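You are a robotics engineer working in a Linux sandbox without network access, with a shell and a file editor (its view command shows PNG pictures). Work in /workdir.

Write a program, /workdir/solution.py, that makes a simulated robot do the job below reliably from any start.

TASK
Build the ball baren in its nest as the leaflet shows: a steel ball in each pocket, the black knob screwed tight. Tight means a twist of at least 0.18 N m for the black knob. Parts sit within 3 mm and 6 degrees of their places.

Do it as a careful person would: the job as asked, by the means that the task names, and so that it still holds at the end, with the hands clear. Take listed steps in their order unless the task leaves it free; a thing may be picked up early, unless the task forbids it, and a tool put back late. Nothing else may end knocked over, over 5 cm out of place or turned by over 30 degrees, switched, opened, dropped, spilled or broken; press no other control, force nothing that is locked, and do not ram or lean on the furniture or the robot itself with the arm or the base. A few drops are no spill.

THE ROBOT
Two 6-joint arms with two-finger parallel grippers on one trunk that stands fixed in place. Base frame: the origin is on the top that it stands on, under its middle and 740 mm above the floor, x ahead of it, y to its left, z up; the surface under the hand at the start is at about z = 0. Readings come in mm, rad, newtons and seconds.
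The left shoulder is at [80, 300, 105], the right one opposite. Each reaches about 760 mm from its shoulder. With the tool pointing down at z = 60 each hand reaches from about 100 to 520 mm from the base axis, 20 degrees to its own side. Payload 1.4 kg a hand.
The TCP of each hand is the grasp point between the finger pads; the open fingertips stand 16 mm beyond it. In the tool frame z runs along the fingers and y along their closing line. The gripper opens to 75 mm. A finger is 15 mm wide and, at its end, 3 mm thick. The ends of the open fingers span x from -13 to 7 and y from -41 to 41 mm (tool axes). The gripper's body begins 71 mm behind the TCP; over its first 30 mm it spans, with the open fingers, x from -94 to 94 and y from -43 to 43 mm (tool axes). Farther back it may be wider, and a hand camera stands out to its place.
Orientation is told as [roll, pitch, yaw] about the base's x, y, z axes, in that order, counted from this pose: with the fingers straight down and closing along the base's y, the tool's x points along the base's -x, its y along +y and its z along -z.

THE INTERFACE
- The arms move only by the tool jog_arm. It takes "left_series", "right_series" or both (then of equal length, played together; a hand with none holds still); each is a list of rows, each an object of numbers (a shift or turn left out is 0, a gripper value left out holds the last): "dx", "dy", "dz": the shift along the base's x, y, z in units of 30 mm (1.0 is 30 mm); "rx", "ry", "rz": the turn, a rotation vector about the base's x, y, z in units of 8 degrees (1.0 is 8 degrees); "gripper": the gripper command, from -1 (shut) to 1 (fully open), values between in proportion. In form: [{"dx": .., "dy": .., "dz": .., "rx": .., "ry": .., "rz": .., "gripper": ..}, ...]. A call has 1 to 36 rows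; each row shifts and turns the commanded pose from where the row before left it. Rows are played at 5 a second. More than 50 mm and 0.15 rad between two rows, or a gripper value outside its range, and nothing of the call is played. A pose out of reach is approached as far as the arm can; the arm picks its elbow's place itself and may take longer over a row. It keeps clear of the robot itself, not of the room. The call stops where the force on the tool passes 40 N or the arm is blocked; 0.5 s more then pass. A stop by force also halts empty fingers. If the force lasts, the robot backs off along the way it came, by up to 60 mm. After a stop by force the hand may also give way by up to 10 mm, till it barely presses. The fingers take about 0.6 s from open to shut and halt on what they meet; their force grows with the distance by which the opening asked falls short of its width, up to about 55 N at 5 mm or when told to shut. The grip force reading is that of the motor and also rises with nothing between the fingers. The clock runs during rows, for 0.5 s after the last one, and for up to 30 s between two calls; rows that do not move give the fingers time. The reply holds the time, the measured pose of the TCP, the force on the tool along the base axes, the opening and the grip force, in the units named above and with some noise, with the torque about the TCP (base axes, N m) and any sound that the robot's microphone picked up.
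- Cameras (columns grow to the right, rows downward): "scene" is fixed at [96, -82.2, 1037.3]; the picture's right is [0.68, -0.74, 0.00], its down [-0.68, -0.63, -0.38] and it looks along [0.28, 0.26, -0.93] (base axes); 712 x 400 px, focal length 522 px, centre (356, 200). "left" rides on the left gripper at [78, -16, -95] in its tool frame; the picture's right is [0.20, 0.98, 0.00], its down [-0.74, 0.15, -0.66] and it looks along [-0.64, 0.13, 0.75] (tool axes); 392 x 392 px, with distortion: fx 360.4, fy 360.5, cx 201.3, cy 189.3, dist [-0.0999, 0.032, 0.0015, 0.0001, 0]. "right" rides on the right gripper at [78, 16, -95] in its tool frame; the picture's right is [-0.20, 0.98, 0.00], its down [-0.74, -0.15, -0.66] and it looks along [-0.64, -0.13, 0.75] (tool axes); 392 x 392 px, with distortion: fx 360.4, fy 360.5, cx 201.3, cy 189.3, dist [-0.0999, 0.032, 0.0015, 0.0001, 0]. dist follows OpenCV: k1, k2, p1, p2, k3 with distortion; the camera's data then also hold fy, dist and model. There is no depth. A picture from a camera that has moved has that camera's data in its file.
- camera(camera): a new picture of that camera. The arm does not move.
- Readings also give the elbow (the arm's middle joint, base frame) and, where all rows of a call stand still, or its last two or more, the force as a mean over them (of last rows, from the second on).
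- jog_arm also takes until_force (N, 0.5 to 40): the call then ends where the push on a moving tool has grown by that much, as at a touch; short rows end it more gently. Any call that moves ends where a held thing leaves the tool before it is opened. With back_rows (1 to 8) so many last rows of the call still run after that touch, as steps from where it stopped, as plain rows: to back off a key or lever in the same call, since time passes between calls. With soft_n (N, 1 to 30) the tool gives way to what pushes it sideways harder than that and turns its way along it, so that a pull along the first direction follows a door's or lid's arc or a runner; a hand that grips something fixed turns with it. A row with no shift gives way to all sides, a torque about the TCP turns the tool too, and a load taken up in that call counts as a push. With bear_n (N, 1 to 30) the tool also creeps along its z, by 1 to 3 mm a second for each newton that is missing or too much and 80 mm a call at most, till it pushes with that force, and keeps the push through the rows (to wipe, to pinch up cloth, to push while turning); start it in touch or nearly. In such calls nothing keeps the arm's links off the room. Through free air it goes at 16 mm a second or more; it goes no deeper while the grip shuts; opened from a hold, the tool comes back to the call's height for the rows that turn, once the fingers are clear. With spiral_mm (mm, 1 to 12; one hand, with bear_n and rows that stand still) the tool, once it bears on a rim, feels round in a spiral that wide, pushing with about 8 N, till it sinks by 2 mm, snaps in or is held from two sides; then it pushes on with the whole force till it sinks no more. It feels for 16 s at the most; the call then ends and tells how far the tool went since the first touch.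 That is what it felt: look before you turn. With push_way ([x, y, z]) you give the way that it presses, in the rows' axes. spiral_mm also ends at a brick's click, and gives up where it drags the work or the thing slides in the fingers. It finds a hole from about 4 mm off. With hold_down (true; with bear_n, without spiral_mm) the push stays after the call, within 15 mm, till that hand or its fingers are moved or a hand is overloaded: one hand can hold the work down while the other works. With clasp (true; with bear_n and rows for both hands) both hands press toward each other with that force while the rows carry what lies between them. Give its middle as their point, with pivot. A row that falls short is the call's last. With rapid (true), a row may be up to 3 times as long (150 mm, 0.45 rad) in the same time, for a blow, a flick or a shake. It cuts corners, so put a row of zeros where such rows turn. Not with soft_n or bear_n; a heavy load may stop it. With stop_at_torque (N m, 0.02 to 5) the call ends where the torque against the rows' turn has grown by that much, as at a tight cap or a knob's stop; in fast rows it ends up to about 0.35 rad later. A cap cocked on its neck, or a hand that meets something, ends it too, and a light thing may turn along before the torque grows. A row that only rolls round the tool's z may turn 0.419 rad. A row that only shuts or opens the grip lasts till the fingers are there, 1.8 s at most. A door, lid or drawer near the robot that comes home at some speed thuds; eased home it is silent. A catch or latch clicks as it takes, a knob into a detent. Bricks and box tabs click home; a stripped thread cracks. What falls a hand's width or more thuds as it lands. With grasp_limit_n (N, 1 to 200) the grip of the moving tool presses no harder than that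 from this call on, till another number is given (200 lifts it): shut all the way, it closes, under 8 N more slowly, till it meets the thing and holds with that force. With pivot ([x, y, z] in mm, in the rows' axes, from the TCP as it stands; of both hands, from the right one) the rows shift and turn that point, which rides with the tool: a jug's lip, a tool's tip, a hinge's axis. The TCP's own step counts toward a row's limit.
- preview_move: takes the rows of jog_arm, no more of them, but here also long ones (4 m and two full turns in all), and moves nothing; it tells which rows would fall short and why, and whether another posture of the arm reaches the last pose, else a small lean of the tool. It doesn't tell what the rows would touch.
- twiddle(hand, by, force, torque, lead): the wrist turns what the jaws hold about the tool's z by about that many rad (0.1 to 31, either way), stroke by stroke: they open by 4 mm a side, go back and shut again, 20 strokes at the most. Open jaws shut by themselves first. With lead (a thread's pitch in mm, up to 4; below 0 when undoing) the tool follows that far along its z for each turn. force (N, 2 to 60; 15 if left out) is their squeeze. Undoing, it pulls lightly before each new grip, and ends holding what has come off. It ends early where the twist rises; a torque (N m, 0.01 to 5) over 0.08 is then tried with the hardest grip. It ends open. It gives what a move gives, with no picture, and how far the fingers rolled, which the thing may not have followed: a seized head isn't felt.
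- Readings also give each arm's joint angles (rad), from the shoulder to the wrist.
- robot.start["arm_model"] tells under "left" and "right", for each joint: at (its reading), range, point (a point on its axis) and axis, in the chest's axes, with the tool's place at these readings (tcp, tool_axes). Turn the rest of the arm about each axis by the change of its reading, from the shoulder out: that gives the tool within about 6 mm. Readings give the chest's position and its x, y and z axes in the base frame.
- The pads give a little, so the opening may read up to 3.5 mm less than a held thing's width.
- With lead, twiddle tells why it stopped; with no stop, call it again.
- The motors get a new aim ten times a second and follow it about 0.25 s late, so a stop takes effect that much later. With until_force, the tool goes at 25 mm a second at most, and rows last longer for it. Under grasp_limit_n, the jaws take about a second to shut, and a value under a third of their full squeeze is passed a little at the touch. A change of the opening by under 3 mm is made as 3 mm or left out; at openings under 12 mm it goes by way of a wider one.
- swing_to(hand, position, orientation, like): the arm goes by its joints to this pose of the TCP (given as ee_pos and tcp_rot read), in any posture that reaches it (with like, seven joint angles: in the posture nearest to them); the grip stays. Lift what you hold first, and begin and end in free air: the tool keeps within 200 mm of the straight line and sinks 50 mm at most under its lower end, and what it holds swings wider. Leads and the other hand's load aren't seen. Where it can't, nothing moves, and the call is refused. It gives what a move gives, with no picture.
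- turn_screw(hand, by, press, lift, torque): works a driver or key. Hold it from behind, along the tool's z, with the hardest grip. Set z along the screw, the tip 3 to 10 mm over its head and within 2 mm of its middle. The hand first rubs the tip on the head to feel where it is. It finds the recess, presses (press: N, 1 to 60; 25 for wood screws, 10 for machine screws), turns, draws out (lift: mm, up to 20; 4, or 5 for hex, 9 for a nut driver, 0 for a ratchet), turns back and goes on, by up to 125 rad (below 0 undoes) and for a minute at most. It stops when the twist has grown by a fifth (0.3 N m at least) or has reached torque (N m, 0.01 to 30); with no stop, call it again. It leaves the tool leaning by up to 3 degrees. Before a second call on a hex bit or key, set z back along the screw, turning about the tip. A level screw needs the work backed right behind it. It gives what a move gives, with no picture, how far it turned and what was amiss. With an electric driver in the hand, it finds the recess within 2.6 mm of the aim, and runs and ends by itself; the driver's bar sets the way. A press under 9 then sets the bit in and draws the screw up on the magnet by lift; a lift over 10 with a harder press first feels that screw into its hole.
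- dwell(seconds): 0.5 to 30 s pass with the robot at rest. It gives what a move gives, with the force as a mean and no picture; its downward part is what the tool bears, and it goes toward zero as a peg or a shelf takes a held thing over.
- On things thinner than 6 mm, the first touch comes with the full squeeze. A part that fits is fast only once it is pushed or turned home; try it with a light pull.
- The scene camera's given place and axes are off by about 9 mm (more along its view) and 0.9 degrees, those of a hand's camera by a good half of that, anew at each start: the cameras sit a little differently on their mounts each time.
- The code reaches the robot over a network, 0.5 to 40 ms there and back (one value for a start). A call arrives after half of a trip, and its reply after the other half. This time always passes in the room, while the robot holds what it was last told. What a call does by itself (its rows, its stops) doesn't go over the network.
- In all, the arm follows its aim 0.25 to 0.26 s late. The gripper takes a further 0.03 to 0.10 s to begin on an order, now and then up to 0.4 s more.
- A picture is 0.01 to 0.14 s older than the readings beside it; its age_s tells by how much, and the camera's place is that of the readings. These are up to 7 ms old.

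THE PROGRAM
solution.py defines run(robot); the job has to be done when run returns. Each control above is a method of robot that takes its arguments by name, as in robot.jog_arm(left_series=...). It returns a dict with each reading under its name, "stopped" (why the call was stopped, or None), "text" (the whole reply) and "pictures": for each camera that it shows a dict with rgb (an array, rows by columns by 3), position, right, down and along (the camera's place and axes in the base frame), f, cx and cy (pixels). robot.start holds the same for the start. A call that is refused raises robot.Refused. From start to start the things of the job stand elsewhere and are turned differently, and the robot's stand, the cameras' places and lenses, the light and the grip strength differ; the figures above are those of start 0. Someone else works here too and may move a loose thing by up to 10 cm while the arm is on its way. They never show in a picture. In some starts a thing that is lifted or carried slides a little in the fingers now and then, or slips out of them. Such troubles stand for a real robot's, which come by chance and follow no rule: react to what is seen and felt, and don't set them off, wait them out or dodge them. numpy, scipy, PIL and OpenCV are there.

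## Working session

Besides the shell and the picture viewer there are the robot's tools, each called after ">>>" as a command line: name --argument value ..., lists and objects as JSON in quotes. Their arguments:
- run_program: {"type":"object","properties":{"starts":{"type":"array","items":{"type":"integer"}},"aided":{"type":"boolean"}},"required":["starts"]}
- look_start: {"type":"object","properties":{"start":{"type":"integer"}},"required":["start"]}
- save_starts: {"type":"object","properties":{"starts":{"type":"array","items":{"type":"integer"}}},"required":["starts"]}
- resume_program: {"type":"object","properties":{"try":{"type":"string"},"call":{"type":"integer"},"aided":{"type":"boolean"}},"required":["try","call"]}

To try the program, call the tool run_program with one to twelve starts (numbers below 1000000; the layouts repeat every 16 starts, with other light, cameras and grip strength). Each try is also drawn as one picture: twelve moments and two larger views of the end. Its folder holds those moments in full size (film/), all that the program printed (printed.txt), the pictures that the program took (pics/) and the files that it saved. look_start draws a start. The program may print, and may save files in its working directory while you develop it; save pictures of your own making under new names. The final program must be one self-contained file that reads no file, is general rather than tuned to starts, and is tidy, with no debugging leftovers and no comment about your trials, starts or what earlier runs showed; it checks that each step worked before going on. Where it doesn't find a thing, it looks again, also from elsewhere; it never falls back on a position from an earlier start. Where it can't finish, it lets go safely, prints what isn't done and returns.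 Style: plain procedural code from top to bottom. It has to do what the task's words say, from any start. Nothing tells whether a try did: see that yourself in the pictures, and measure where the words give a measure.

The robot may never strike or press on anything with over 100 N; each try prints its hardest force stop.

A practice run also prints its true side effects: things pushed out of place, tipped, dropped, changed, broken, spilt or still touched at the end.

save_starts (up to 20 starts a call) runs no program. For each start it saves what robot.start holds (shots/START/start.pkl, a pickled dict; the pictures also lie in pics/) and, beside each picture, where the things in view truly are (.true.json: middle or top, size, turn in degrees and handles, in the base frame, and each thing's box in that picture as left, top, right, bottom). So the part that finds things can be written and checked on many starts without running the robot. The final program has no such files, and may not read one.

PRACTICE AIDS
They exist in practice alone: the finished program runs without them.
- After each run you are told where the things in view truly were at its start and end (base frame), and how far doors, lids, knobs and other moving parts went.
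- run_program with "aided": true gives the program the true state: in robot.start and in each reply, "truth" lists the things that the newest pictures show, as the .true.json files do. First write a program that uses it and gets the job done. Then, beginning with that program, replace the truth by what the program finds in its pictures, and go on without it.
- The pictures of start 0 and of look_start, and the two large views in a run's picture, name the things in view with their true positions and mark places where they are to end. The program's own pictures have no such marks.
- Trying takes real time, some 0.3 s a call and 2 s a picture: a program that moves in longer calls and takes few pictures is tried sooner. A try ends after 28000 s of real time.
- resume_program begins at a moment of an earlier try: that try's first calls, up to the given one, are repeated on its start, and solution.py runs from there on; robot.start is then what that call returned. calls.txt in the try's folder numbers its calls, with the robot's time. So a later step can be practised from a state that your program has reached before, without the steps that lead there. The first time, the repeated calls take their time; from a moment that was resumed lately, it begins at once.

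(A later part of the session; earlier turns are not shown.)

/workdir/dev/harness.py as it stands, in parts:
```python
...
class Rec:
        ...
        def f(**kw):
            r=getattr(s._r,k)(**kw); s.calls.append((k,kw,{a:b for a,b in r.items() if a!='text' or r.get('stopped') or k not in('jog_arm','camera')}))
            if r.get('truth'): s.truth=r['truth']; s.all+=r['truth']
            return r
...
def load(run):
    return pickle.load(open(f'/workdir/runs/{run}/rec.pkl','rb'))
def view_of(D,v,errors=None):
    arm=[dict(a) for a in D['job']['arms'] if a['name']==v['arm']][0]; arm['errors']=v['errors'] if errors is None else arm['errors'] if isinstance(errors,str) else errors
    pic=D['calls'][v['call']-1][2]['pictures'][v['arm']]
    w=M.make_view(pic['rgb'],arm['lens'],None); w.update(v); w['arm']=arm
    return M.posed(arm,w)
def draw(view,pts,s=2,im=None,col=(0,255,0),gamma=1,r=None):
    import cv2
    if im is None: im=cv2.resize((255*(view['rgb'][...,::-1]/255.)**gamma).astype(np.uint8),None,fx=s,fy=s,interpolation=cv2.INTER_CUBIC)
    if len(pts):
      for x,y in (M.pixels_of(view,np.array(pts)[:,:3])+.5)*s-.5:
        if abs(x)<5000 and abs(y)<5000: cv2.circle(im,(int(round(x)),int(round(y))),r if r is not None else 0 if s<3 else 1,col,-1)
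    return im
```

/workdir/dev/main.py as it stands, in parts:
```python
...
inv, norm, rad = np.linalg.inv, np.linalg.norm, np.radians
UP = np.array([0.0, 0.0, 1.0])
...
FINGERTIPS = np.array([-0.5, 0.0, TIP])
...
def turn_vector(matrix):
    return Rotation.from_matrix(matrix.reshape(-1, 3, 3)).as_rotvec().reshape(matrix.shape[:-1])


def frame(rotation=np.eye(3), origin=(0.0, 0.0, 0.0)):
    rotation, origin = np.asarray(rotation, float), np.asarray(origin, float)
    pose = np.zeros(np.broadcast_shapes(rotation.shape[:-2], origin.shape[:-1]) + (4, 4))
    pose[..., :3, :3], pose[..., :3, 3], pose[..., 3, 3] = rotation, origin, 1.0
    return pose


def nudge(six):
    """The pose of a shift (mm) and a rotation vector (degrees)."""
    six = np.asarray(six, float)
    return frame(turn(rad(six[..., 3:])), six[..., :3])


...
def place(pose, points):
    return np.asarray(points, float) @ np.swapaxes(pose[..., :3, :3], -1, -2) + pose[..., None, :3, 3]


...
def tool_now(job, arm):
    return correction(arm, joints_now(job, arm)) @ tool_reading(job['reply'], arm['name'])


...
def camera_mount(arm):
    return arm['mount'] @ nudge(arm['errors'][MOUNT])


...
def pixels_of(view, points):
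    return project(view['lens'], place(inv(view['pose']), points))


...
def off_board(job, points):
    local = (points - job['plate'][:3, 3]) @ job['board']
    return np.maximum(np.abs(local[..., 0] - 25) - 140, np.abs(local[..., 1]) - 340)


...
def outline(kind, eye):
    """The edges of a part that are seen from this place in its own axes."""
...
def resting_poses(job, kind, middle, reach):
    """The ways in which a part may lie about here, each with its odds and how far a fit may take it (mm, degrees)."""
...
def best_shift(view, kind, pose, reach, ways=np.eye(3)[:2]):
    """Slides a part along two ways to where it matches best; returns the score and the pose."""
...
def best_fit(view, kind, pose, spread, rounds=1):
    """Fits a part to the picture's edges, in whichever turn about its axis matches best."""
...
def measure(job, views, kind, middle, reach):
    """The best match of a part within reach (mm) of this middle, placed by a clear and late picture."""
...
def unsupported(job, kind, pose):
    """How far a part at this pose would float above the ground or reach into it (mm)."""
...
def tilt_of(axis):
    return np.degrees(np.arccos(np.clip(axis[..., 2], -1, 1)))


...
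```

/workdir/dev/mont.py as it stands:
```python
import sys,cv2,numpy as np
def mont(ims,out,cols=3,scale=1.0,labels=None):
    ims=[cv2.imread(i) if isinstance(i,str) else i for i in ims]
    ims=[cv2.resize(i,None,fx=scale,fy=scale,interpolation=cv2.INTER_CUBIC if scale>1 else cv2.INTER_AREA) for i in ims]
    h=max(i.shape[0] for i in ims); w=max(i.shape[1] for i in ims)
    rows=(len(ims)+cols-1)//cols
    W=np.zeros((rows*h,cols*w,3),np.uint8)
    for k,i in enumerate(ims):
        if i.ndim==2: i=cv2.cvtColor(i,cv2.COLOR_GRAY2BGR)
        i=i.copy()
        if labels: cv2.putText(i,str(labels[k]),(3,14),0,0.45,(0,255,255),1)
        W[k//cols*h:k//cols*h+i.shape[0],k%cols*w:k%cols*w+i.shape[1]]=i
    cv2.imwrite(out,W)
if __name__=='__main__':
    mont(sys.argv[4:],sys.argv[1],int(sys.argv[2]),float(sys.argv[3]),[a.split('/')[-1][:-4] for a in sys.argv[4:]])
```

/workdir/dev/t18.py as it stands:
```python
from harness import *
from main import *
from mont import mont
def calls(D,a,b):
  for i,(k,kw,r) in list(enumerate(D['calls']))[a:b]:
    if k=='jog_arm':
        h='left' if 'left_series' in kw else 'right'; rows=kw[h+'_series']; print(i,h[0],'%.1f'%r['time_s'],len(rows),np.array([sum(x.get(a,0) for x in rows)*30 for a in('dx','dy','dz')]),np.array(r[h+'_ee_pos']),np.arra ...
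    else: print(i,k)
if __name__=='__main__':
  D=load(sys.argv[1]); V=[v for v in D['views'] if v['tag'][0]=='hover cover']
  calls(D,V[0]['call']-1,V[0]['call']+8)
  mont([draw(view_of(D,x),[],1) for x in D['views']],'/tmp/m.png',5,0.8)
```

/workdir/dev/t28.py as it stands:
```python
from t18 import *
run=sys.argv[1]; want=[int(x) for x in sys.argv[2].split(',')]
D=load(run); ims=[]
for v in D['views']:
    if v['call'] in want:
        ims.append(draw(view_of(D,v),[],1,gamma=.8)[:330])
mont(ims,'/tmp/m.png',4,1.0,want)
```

View /tmp/m.png

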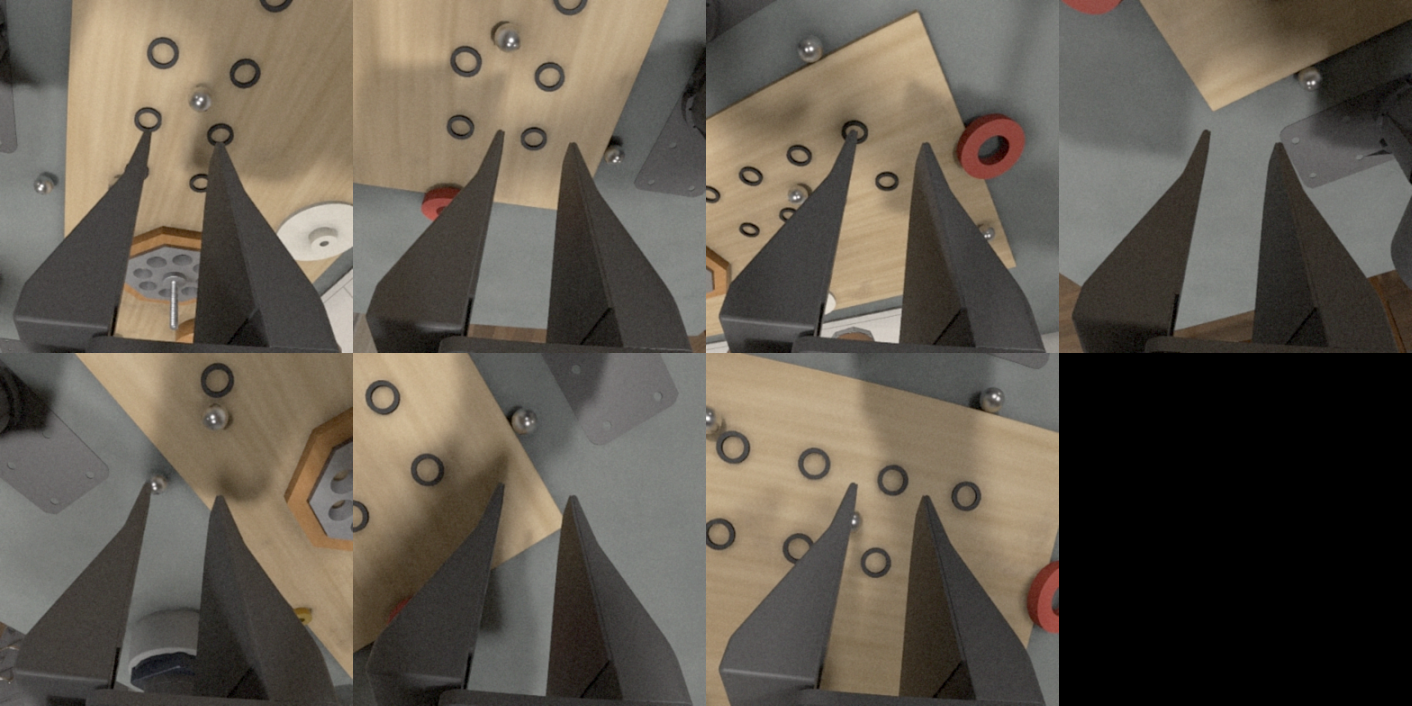

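```bash
cd /workdir; grep -v -E "read_pockets|take_stock" runs/027_start5/log.txt | cut -c1-260 | sed -n 1,90p
```

```text
40 fit_arm left n10 0.65 [ 0.  -0.2 -0.4 -3.7  2.6 -3.5]
69 fit_arm right n10 0.49 [0.8 0.2 0.5 2.1 1.9 0.6]
mark found 77
80 examine right True ball [313 -16  17] t0 s1.06 err [ 0.1 -0.7  0. ] t0
86 grasp ball [-0.2  0.  10.1] w14.7
95 examine right True ball [326 132  17] t0 s1.09 err [ 2.5  2.6 -0. ] t0
100 grasp ball [ 0.2  0.  12.5] w14.7
114 examine left False ball [240 142   8] t0 s0.83 err [-0.6  0.4  0. ] t0
116 examine left True ball [386 223  17] t0 s1.25 err [2.1 1.2 0. ] t0
122 grasp ball [-0.6  0.  10.7] w14.7
133 examine left True ball [361 167  17] t0 s1.27 err [ 2.  -0.5  0. ] t20
139 grasp ball [-1.2  0.  10. ] w16.3
152 examine right True ball [257  -1  17] t0 s1.23 err [-1.5  1.2  0. ] t0
160 grasp ball [-2.5  0.  11.2] w14.7
172 examine left True ball [465 199  17] t0 s1.17 err [0.4 3.8 0. ] t0
177 grasp ball [-0.1  0.  10.4] w14.7
193 examine left True ball [487 252   8] t0 s1.11 err [1.8 4.3 0. ] t0
199 grasp ball [-1.1  0.  10.2] w15.0
251 look_again ['disc', 'ring', 'cover', 'collar', 'knob', 'ball']
257 examine right False ball [242 140   8] t0 s0.81 err [ 0.6 -1.6  0. ] t0
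297 look_again ['disc', 'ring', 'cover', 'collar', 'knob', 'ball']
303 examine right False ball [242 140   8] t0 s0.84 err [ 0.6 -0.8  0. ] t0
345 look_again ['disc', 'ring', 'cover', 'collar', 'knob', 'ball']
351 examine right False ball [242 140   8] t0 s0.78 err [ 1.5 -0.9  0. ] t0
393 look_again ['disc', 'ring', 'cover', 'collar', 'knob', 'ball']
399 examine right False ball [242 140   8] t0 s0.81 err [ 0.8 -1.2  0. ] t0
443 look_again ['disc', 'ring', 'cover', 'collar', 'knob', 'ball']
449 examine right False ball [242 142   8] t0 s0.83 err [0.4 1.5 0. ] t0
491 look_again ['disc', 'ring', 'cover', 'collar', 'knob', 'ball']
497 examine right True ball [246 144   8] t0 s0.98 err [4.1 2.8 0. ] t0
503 settle 2.0
504 grasp ball [-1.   0.  12.1] w14.7
mark balls 519
522 examine right True disc [492 -78  17] t0 s1.02 err [ 1.  -0.8  1.3] t0
527 grasp disc [ 0.8  0.  21.4] w22.6
530 measure_grip disc [-0.1  0.   0.1] [ 0.1 -0.1  0. ]
535 measure_grip disc [-0.  0. -0.] [ 0. -0.  0.]
537 find_hole disc right True n1 (0.5 0.1 z-6.4)
540 slide_on disc True
542 find_on_stud disc [ 370 -101   36] t0 s0.94 [ 1.5  2.2 29.2] err [1.5 1.1 1.2] t0
mark disc 542
548 examine left True ring [527 190  15] t0 s1.03 err [4.8 3.5 1. ] t0
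554 grasp ring [ 3.3 -0.  18.9] w43.5
558 measure_grip ring [ 2.4 -0.1  1.3] [ 1.   1.7 -0.2]
567 measure_grip ring [-0.  0.  0.] [-0.2  0.2 -0. ]
570 find_hole ring left True n1 (-0.8 1.1 z-6.9)
573 slide_on ring True
575 find_on_stud ring [ 371 -103   37] t1 s1.05 [ 1.4 -0.6 32.2] err [ 0.4 -0.7  0.2] t0
mark ring 575
579 examine right True cover [ 476 -258   28] t0 s0.97 err [ 2.6 -1.2 -0. ] t0
584 grasp cover [ 2.3  0.  45.2] w38.1
587 measure_grip cover [-0.2 -0.2 -1.2] [-0.5 -1.1 -0. ]
593 measure_grip cover [ 0.1 -0.  -0.2] [-0.2  0.1 -0. ]
596 find_hole cover right True n2 (-0.3 -0.2 z-1.3) (1.5 1.7 z-5.6)
600 slide_on cover True
602 find_on_stud cover [ 371 -102   41] t1 s0.92 [ 1.7  0.7 22.6] err [2.5 0.6 0.1] t0
mark cover 602
605 examine right True collar [ 292 -115   14] t0 s0.78 err [3.9 0.8 0.5] t0
610 grasp collar [ 2.3  0.  18.8] w22.7
613 measure_grip collar [ 0.5 -0.3  4.9] [-1.5 13.  -0.3]
619 measure_grip collar [-0.6 -0.  -4. ] [  1.6 -13.3   0.3]
619 slide_on collar False
622 measure_grip collar [-0.7 -0.1  0.8] [ 0.3 -0.3  0. ]
628 measure_grip collar [-0.8 -0.1 -3.6] [  1.6 -13.2   0.4]
628 slide_on collar False
631 measure_grip collar [ 0.5  0.2 -0.7] [ 0.3  0.3 -0. ]
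636 measure_grip collar [-0.4 -0.1  0.6] [ 0. -0.  0.]
645 find_hole collar right True n3 (4.4 3.2 z-3.7) (4.3 2.9 z-4.0) (-8.0 -6.3 z-15.1)
647 slide_on collar True
649 find_on_stud None None 
688 look_again ['knob']
723 look_again ['knob']
760 look_again ['knob']
797 look_again ['knob']
832 look_again ['knob']
869 look_again ['knob']
906 look_again ['knob']
941 look_again ['knob']
978 look_again ['knob']
```

```bash
cd /workdir/dev; cat > t44.py <<'E'
from t18 import *
D=load('027_start5')
calls(D,604,650)
for i in range(603,650):
    t=[(t['centre'],t['tilt']) for t in D['calls'][i][2].get('truth') or [] if 'collar' in t['name']]
    if D['calls'][i][0]=='camera' or i>636: print(i,t)
E
python t44.py | cut -c1-170; python t28.py 027_start5 605,613,619,622,628,631,636,649
```

```text
604 camera
605 r 1012.5 4 [21.2  5.2 -4.8] [ 257.  -114.7   49.7] [-1.7  0.8  2.7] 38.1 0.1 None []
606 r 1013.8 4 [-1.6 -0.3 -8.2] [ 255.4 -115.5   40.5] [-1.6  0.8  2.1] 38.1 0.0 None []
607 r 1015.2 4 [ 0.   0.6 -6.6] [ 254.9 -114.5   33.6] [-0.6 -0.7  1.9] 38.1 0.1 None []
608 r 1016.1 2 [ 0.5 -0.3 -1.7] [ 255.2 -114.5   31.3] [-3.3 -2.8  1.3] 38.1 0.0 None []
609 r 1018.4 6 [0 0 0] [ 255.7 -114.4   31.3] [-0.1  0.3  0.6] 22.7 32.4 None []
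610 r 1020.1 6 [ 0.  -0.3 20.2] [ 255.7 -113.8   50.6] [ 1.1  0.3 -3.3] 22.7 32.8 None []
611 r 1022.5 9 [82.   4.4 57.2] [ 336.6 -112.   106.8] [-0.2  0.5 -0.9] 22.7 33.0 None []
612 camera
613 r 1024.1 5 [-5.3 -1.5  3.9] [ 330.3 -111.   110.6] [3.4 1.8 1.5] 22.7 32.5 None []
614 r 1025.2 3 [ 1.  -2.4 -3.9] [ 331.5 -113.5  107.2] [1.6 0.9 2. ] 22.7 33.5 None []
615 r 1026.1 2 [-0.1  0.1 -2.5] [ 331.8 -113.7  106.1] [ 0.2 -0.7  1.6] 22.7 33.2 None []
616 r 1027.0 2 [-0.4  0.3 -1.4] [ 331.4 -113.3  104.7] [0.5 0.3 2.9] 22.7 33.2 None []
617 r 1030.0 12 [-0.  -0.1  0. ] [ 331.4 -113.1  103.4] [-0.2 -1.1  2.1] 22.7 33.1 None []
618 camera
619 r 1031.3 4 [-0.1 -0.4  7.3] [ 333.5 -112.4  110.7] [ 0.4  0.6 -2.8] 22.7 32.6 None []
620 r 1032.5 3 [-3.  -0.1 -0. ] [ 330.  -113.1  111.2] [ 2.4 -0.3 -3.1] 22.7 33.2 None []
621 camera
622 r 1033.7 3 [-0.7  0.1 -0.5] [ 329.8 -112.7  111.2] [-0.4 -2.5 -3.2] 22.7 32.9 None []
623 r 1034.8 3 [-0.5 -0.2 -4.6] [ 326.9 -114.3  105.1] [ 0.8 -2.5  2.1] 22.7 33.0 None []
624 r 1036.0 3 [ 2.8  1.7 -0.3] [ 328.5 -113.3  103.2] [-2.7 -2.9 -2.6] 22.7 32.6 None []
625 r 1036.9 2 [1.1 0.7 1.6] [ 330.1 -112.4  105.2] [-2.1 -2.5 -1.3] 22.7 32.7 None []
626 r 1039.8 12 [-0.5 -0.3  0. ] [ 330.9 -112.6  106. ] [ 1.2 -0.4 -1. ] 22.7 33.1 None []
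627 camera
628 r 1041.2 4 [-1.6 -0.4  4.7] [ 328.6 -113.2  110.4] [3.7 0.3 1.4] 22.7 32.7 None []
629 r 1042.3 3 [0.8 0.2 0.3] [ 329.5 -112.5  111.7] [-1.2 -2.7 -3.1] 22.7 32.8 None []
630 camera
631 r 1043.5 3 [ 0.7  0.1 -1.1] [ 329.6 -112.7  111.2] [-1.6 -2.6  0.2] 22.7 32.7 None []
632 r 1044.7 3 [ 0.6  0.4 -4.6] [ 329.7 -111.6  106.5] [ 0.4 -1.7  2.1] 22.7 32.5 None []
633 r 1045.6 2 [ 0.6 -0.5 -1.9] [ 330.3 -112.6  104.3] [0.6 1.9 1.6] 22.7 32.7 None []
634 r 1048.5 12 [-0.1  0.5  0. ] [ 330.8 -112.   103.3] [ 0.3 -2.1  0.6] 22.7 32.7 None []
635 camera
636 r 1051.5 12 [-0.9 -0.6 -6.7] [ 330.2 -111.4   97.9] [ 0.  -0.6  2.1] 22.7 33.3 None []
637 r 1052.4 2 [ 0.  0. -2.] [ 331.5 -111.3   97.9] [-0.6 -0.6  2.4] 22.7 33.0 None []
638 r 1053.3 2 [ 0.  0. -2.] [ 333.  -111.1   97.7] [-1.4 -0.6  3.6] 22.7 32.7 None []
639 r 1054.2 2 [ 0.  0. -2.] [ 333.8 -109.7   97.6] [-1.2 -1.3  4.6] 22.7 32.7 None []
640 r 1057.1 12 [-4.4 -3.2  0. ] [ 329.6 -113.9   97.2] [-2.9 -1.9  5.5] 22.7 33.0 None []
641 r 1058.0 2 [ 0.  0. -2.] [ 330.1 -112.2   96.9] [-2.4 -2.7  7.4] 22.7 33.4 None []
642 r 1059.0 2 [ 0.  0. -2.] [ 332.6 -110.7   97. ] [-0.7 -2.2  5.9] 22.7 32.1 None []
643 r 1059.9 2 [ 0.  0. -2.] [ 333.2 -110.4   97. ] [-1.6 -0.2  6. ] 22.7 33.1 None []
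644 r 1062.8 12 [-4.3 -2.9  0. ] [ 321.7 -118.6   86.5] [-0.5 -1.   2.3] 22.7 32.6 None []
645 r 1063.5 1 [0 0 0] [ 321.9 -118.4   86.4] [-2.4 -1.8  1.8] 33.8 0.0 None []
646 r 1065.2 6 [-0.1 -0.2 18. ] [ 324.8 -117.1  105.5] [ 0.5  0.  -3.1] 33.8 0.1 None []
647 r 1068.2 12 [ 9.5  6.4 18.3] [ 334.4 -111.9  124.3] [-3.7 -2.8 -2.7] 33.8 0.2 None []
648 camera
649 r 1069.5 1 [0 0 0] [ 334.6 -112.6  124.7] [-5.4 -2.4 -2.3] 75.0 0.0 None []
604 [([269.0, -123.0, 13.0], 0)]
612 [([344.0, -114.0, 86.0], 1)]
618 [([344.0, -115.0, 83.0], 13)]
621 [([343.0, -115.0, 90.0], 13)]
627 [([343.0, -115.0, 85.0], 12)]
630 [([342.0, -115.0, 91.0], 13)]
635 [([344.0, -114.0, 83.0], 13)]
637 [([344.0, -112.0, 78.0], 13)]
638 [([345.0, -111.0, 78.0], 14)]
639 [([347.0, -111.0, 78.0], 14)]
640 [([343.0, -115.0, 77.0], 15)]
641 [([344.0, -114.0, 78.0], 16)]
642 [([346.0, -112.0, 78.0], 17)]
643 [([347.0, -111.0, 78.0], 17)]
644 [([335.0, -120.0, 66.0], 16)]
645 [([335.0, -121.0, 64.0], 0)]
646 [([335.0, -121.0, 64.0], 0)]
647 [([335.0, -121.0, 64.0], 0)]
648 [([335.0, -121.0, 64.0], 0)]
649 [([335.0, -121.0, 64.0], 0)]
```

View /tmp/m.png

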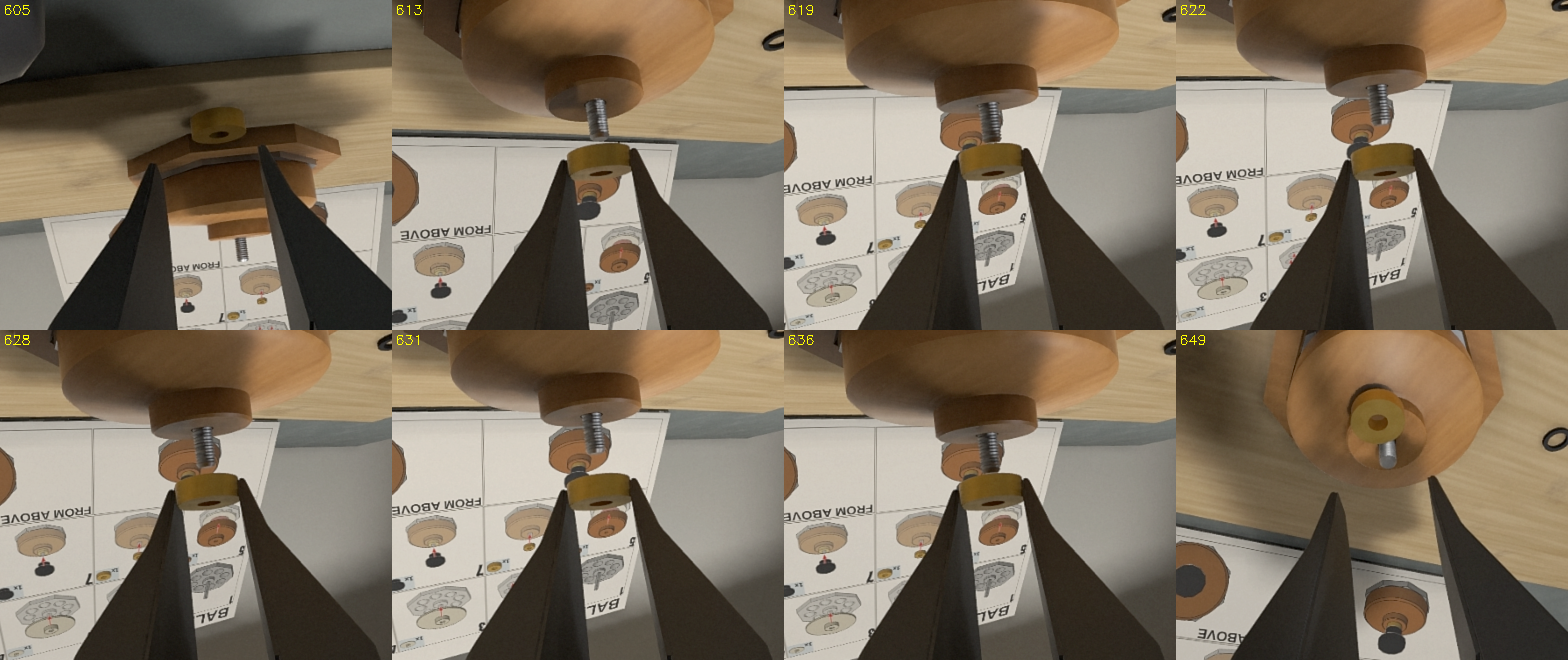

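```bash
cd /workdir/dev; grep -H -E "left the|slid|heard|sound" ../runs/0[12]*/log.txt | grep -v slide_on | cut -c1-150 | head -40; grep -h measure_grip ../runs/02[0-7]*/log.txt | python -c "
import sys,re,numpy as np
for l in sys.stdin:
    v=[float(x) for x in re.findall(r'-?\d+\.\d*',l)]
    if len(v)==6 and (np.linalg.norm(v[:3])>2.5 or np.linalg.norm(v[3:5])>4): print(l.strip())
"
```

```text
../runs/013_start17/log.txt:404 play stopped in row 1 (left hand): the held thing left the tool; the commanded pose is now the measured one
../runs/013_start17/log.txt:416 play stopped in row 4 (left hand): the held thing left the tool; the commanded pose is now the measured one
../runs/016_start5/log.txt:521 play stopped in row 5 (right hand): the held thing left the tool; the commanded pose is now the measured one
../runs/016_start5/log.txt:839 play stopped in row 6 (right hand): the held thing left the tool; the commanded pose is now the measured one
../runs/027_start10/log.txt:343 play stopped in row 6 (right hand): the held thing left the tool; the commanded 
../runs/027_start2/log.txt:303 play stopped in row 5 (left hand): the held thing left the tool; the commanded p
../runs/027_start2/log.txt:517 play stopped in row 1 (left hand): the held thing left the tool; the commanded p
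400 measure_grip ring [-1.7  0.   2.3] [ 0.4 -0.9 -0.1]
422 measure_grip ring [ 1.4 -0.1 -2.1] [-0.1 -0.3 -0. ]
428 measure_grip ring [-1.7  0.2  2.2] [ 0.4 -1.1 -0.1]
450 measure_grip ring [ 1.7 -0.1 -2.4] [0. 0. 0.]
459 measure_grip ring [-2.3  0.1  3.1] [ 0.4 -1.3 -0.1]
465 measure_grip ring [ 1.9 -0.1 -2.6] [-0.2  0.5  0. ]
488 measure_grip ring [-1.5  0.1  2.1] [ 0.3 -0.9 -0.1]
577 measure_grip ring [-1.9  0.2  2.6] [ 0.4 -1.1 -0.1]
604 measure_grip ring [-1.6  0.3  2.2] [ 0.3 -1.  -0.1]
798 measure_grip collar [-2.4 -0.5  2.2] [ 0.5  2.7 -0. ]
850 measure_grip collar [ 1.8  0.3 -1.9] [-0.9 -3.9  0. ]
422 measure_grip ring [-0.5 -0.1  0.1] [ 1.2 -4.8 -0. ]
593 measure_grip collar [ 2.1 -0.1 -1.4] [ 0.5 -0.5 -0. ]
319 measure_grip ring [ 1.7 -0.3 -3.4] [-1.2  0.5 -0.4]
360 measure_grip knob [ 1.9 -0.1  0.6] [-1.9  3.9 -0.2]
318 measure_grip collar [ 2.4  0.  -1.9] [-0.6  0.1  0. ]
558 measure_grip ring [ 2.4 -0.1  1.3] [ 1.   1.7 -0.2]
613 measure_grip collar [ 0.5 -0.3  4.9] [-1.5 13.  -0.3]
619 measure_grip collar [-0.6 -0.  -4. ] [  1.6 -13.3   0.3]
628 measure_grip collar [-0.8 -0.1 -3.6] [  1.6 -13.2   0.4]
```

```bash
cd /workdir/dev; cat > t45.py <<'E'
from t18 import *
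D=load('027_start5'); ims=[]
V={v['call']:v for v in D['views']}
v=V[613]; w=view_of(D,v); arm=w['arm']
# grip from the hand pose at the squeeze and the examined pose
th=[t for t in V[613]['things']]
job=dict(D['job']); job['reply']=D['calls'][609][2]
T=tool_now(job,arm)
pose=frame(origin=[292,-115,9.5]); grip=inv(T)@pose; grip[:3,3]=[2.3,0,18.8]
print(grip, tilt_of(-T[:3,2]))
for c in (613,619,622,628):
    w=view_of(D,V[c]); fh=dict(w,pose=camera_mount(arm)); pads=frame(origin=FINGERTIPS-4*UP)
    row=[]
    for sw in (0,-7,7,-15,15):
        s,p=best_shift(fh,'collar',pads@nudge([0,0,0,0,sw,0])@inv(pads)@grip,8,np.eye(3)[::2])
        s2,p2=best_fit(fh,'collar',p,[3,1,3,1.5,3,1.5],3)
        print(c,sw,'%.2f %.2f'%(s,s2),p2[:3,3],np.degrees(turn_vector(p2[:3,:3]@grip[:3,:3].T)))
        if c==613:
            e=outline('collar',(inv(p2)@fh['pose'])[:3,3]); im=draw(fh,place(p2,e[:,:3]),6,gamma=.7); ims.append(im[120*6:200*6,160*6:260*6])
mont(ims,'/tmp/m.png',3,0.8)
E
python t45.py
```

```text
[[-0.7 -0.2 -0.6  2.3]
 [-0.3  1.  -0.   0. ]
 [ 0.6  0.2 -0.8 18.8]
 [ 0.   0.   0.   1. ]] 39.71132821381161
613 0 0.81 0.81 [ 3.7 -0.1 17.9] [-0.3  0.2  0.3]
613 -7 0.70 0.83 [ 2.8 -0.3 19.1] [-0.2 -0.   0.2]
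613 7 0.72 0.90 [ 1.2  0.  25.9] [-1.3 12.7  1.3]
613 -15 0.48 0.48 [ 2.8 -0.1 14.6] [  0.7 -13.   -0.5]
613 15 0.82 0.89 [ 3.  -0.5 23.5] [-1.5 12.8  1.6]
619 0 0.86 0.83 [ 4.  -0.  17.6] [-0.1  0.1  0.1]
619 -7 0.71 0.86 [ 1.5 -0.4 20.7] [-0.  -0.5 -0. ]
619 7 0.72 0.72 [ 3.3 -0.6 20. ] [-0.7  4.5  0.6]
619 -15 0.47 0.52 [-3.   0.2 24.3] [  0.3 -12.   -0.2]
619 15 0.64 0.85 [ 2.   0.5 24.7] [-1.2 12.7  1.2]
622 0 0.87 0.85 [ 4.6  0.  16.8] [-0.2  0.4  0.2]
622 -7 0.76 0.86 [ 3.1 -0.3 18.7] [-0.  -0.1  0. ]
622 7 0.75 0.78 [ 2.2 -0.7 21.5] [-0.2  4.3  0.2]
622 -15 0.46 0.53 [-2.9 -0.9 24.4] [ -0.6 -11.9   0.4]
622 15 0.76 0.77 [ 2.4 -0.7 21.4] [-0.2  5.   0.2]
628 0 0.86 0.81 [ 3.9  0.  17.6] [-0.1  0.1  0.1]
628 -7 0.70 0.82 [ 3.3 -0.1 18.5] [-0.  -0.1  0. ]
628 7 0.72 0.72 [ 2.2 -0.6 21.4] [-0.1  4.3  0.1]
628 -15 0.45 0.48 [-3.5  0.4 24.6] [  0.  -13.3  -0. ]
628 15 0.60 0.49 [ 9.5 -1.  12. ] [-0.1 12.5  0.1]
```

View /tmp/m.png

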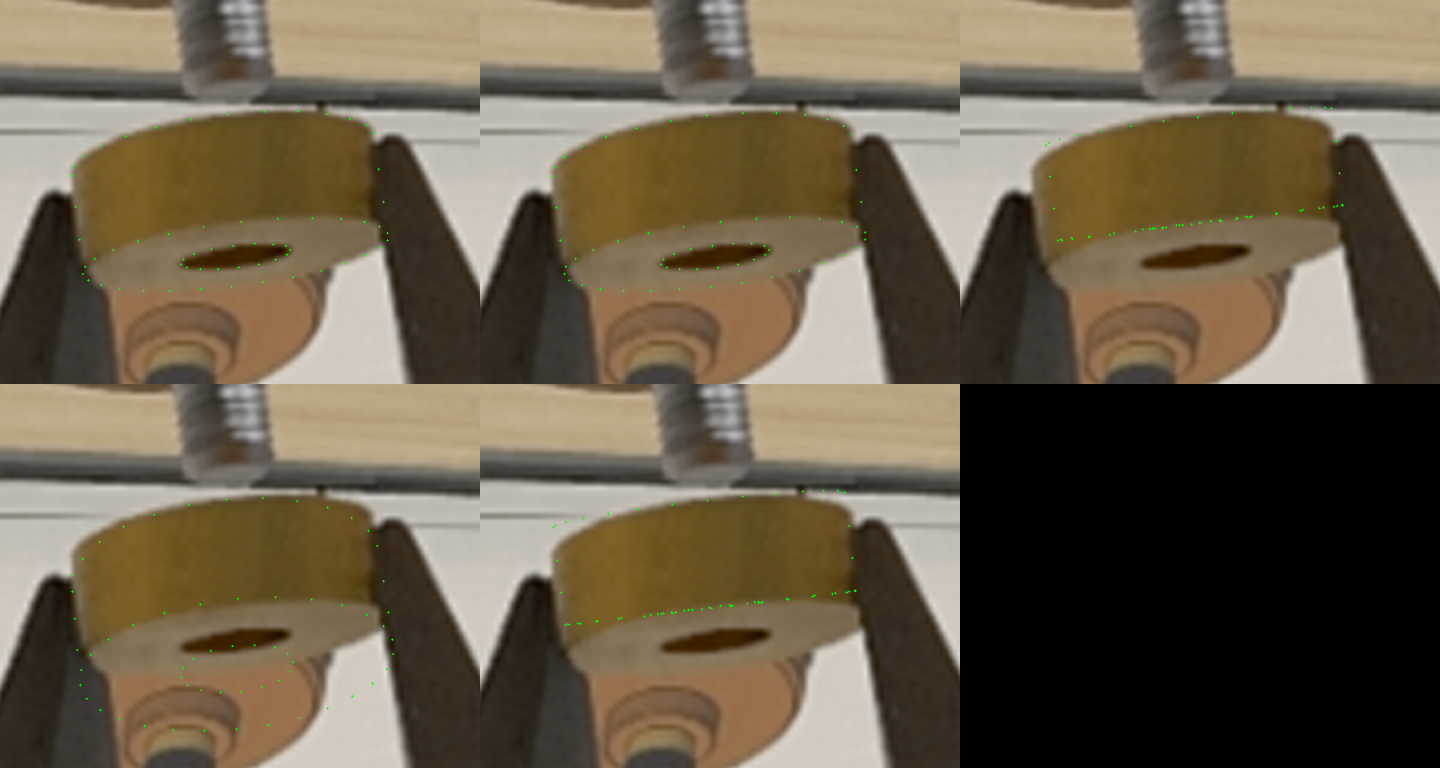

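```bash
cd /workdir/dev; cat > t46.py <<'E'
from t18 import *
D=load('027_start5'); ims=[]
V={v['call']:v for v in D['views']}
for a,b in ((112,114),(255,257),(301,303),(495,497)):
    if a not in V or b not in V: print([c for c in V if abs(c-a)<5]); continue
    W=[view_of(D,V[a]),view_of(D,V[b])]; job=dict(D['job']); job['plate']=V[b]['plate']; mid=np.array([242,140,8.])
    for pose,odds,spread in resting_poses(job,'ball',mid,9):
        m=[best_shift(w,'ball',pose,9) for w in W]; f=[best_fit(w,'ball',p,spread) for w,(s,p) in zip(W,m)]
        print(a,pose[2,3],[(round(float(s),2),p[:3,3].round(1).tolist()) for s,p in f],unsupported(job,'ball',f[-1][1]),off_board(job,f[-1][1][:3,3]).round(1))
    print(measure(job,W,'ball',mid,9)['score'])
    for w in W:
        x,y=(pixels_of(w,[mid])[0]*3).astype(int); im=draw(w,[],3,gamma=.7); ims.append(im[max(y-150,0):max(y-150,0)+300,x-150:x+150])
mont(ims,'/tmp/m.png',4,1.0)
E
python t46.py
```

```text
112 8.0 [(1.0, [243.7, 138.1, 8.0]), (0.65, [244.8, 141.6, 8.0])] 0 7.6
0.7929733837558146
255 8.0 [(0.73, [242.9, 140.0, 8.0]), (0.99, [249.7, 142.8, 8.0])] 1.3171233401191955 3.5
0.7252168941371263
301 8.0 [(0.79, [245.3, 141.1, 8.0]), (0.93, [249.8, 142.6, 8.0])] 1.7297083784571328 3.1
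0.7732890551475353
495 8.0 [(0.9, [244.6, 144.5, 8.0]), (1.06, [246.1, 143.9, 8.0])] 0 7.2
0.9789020728588655
```

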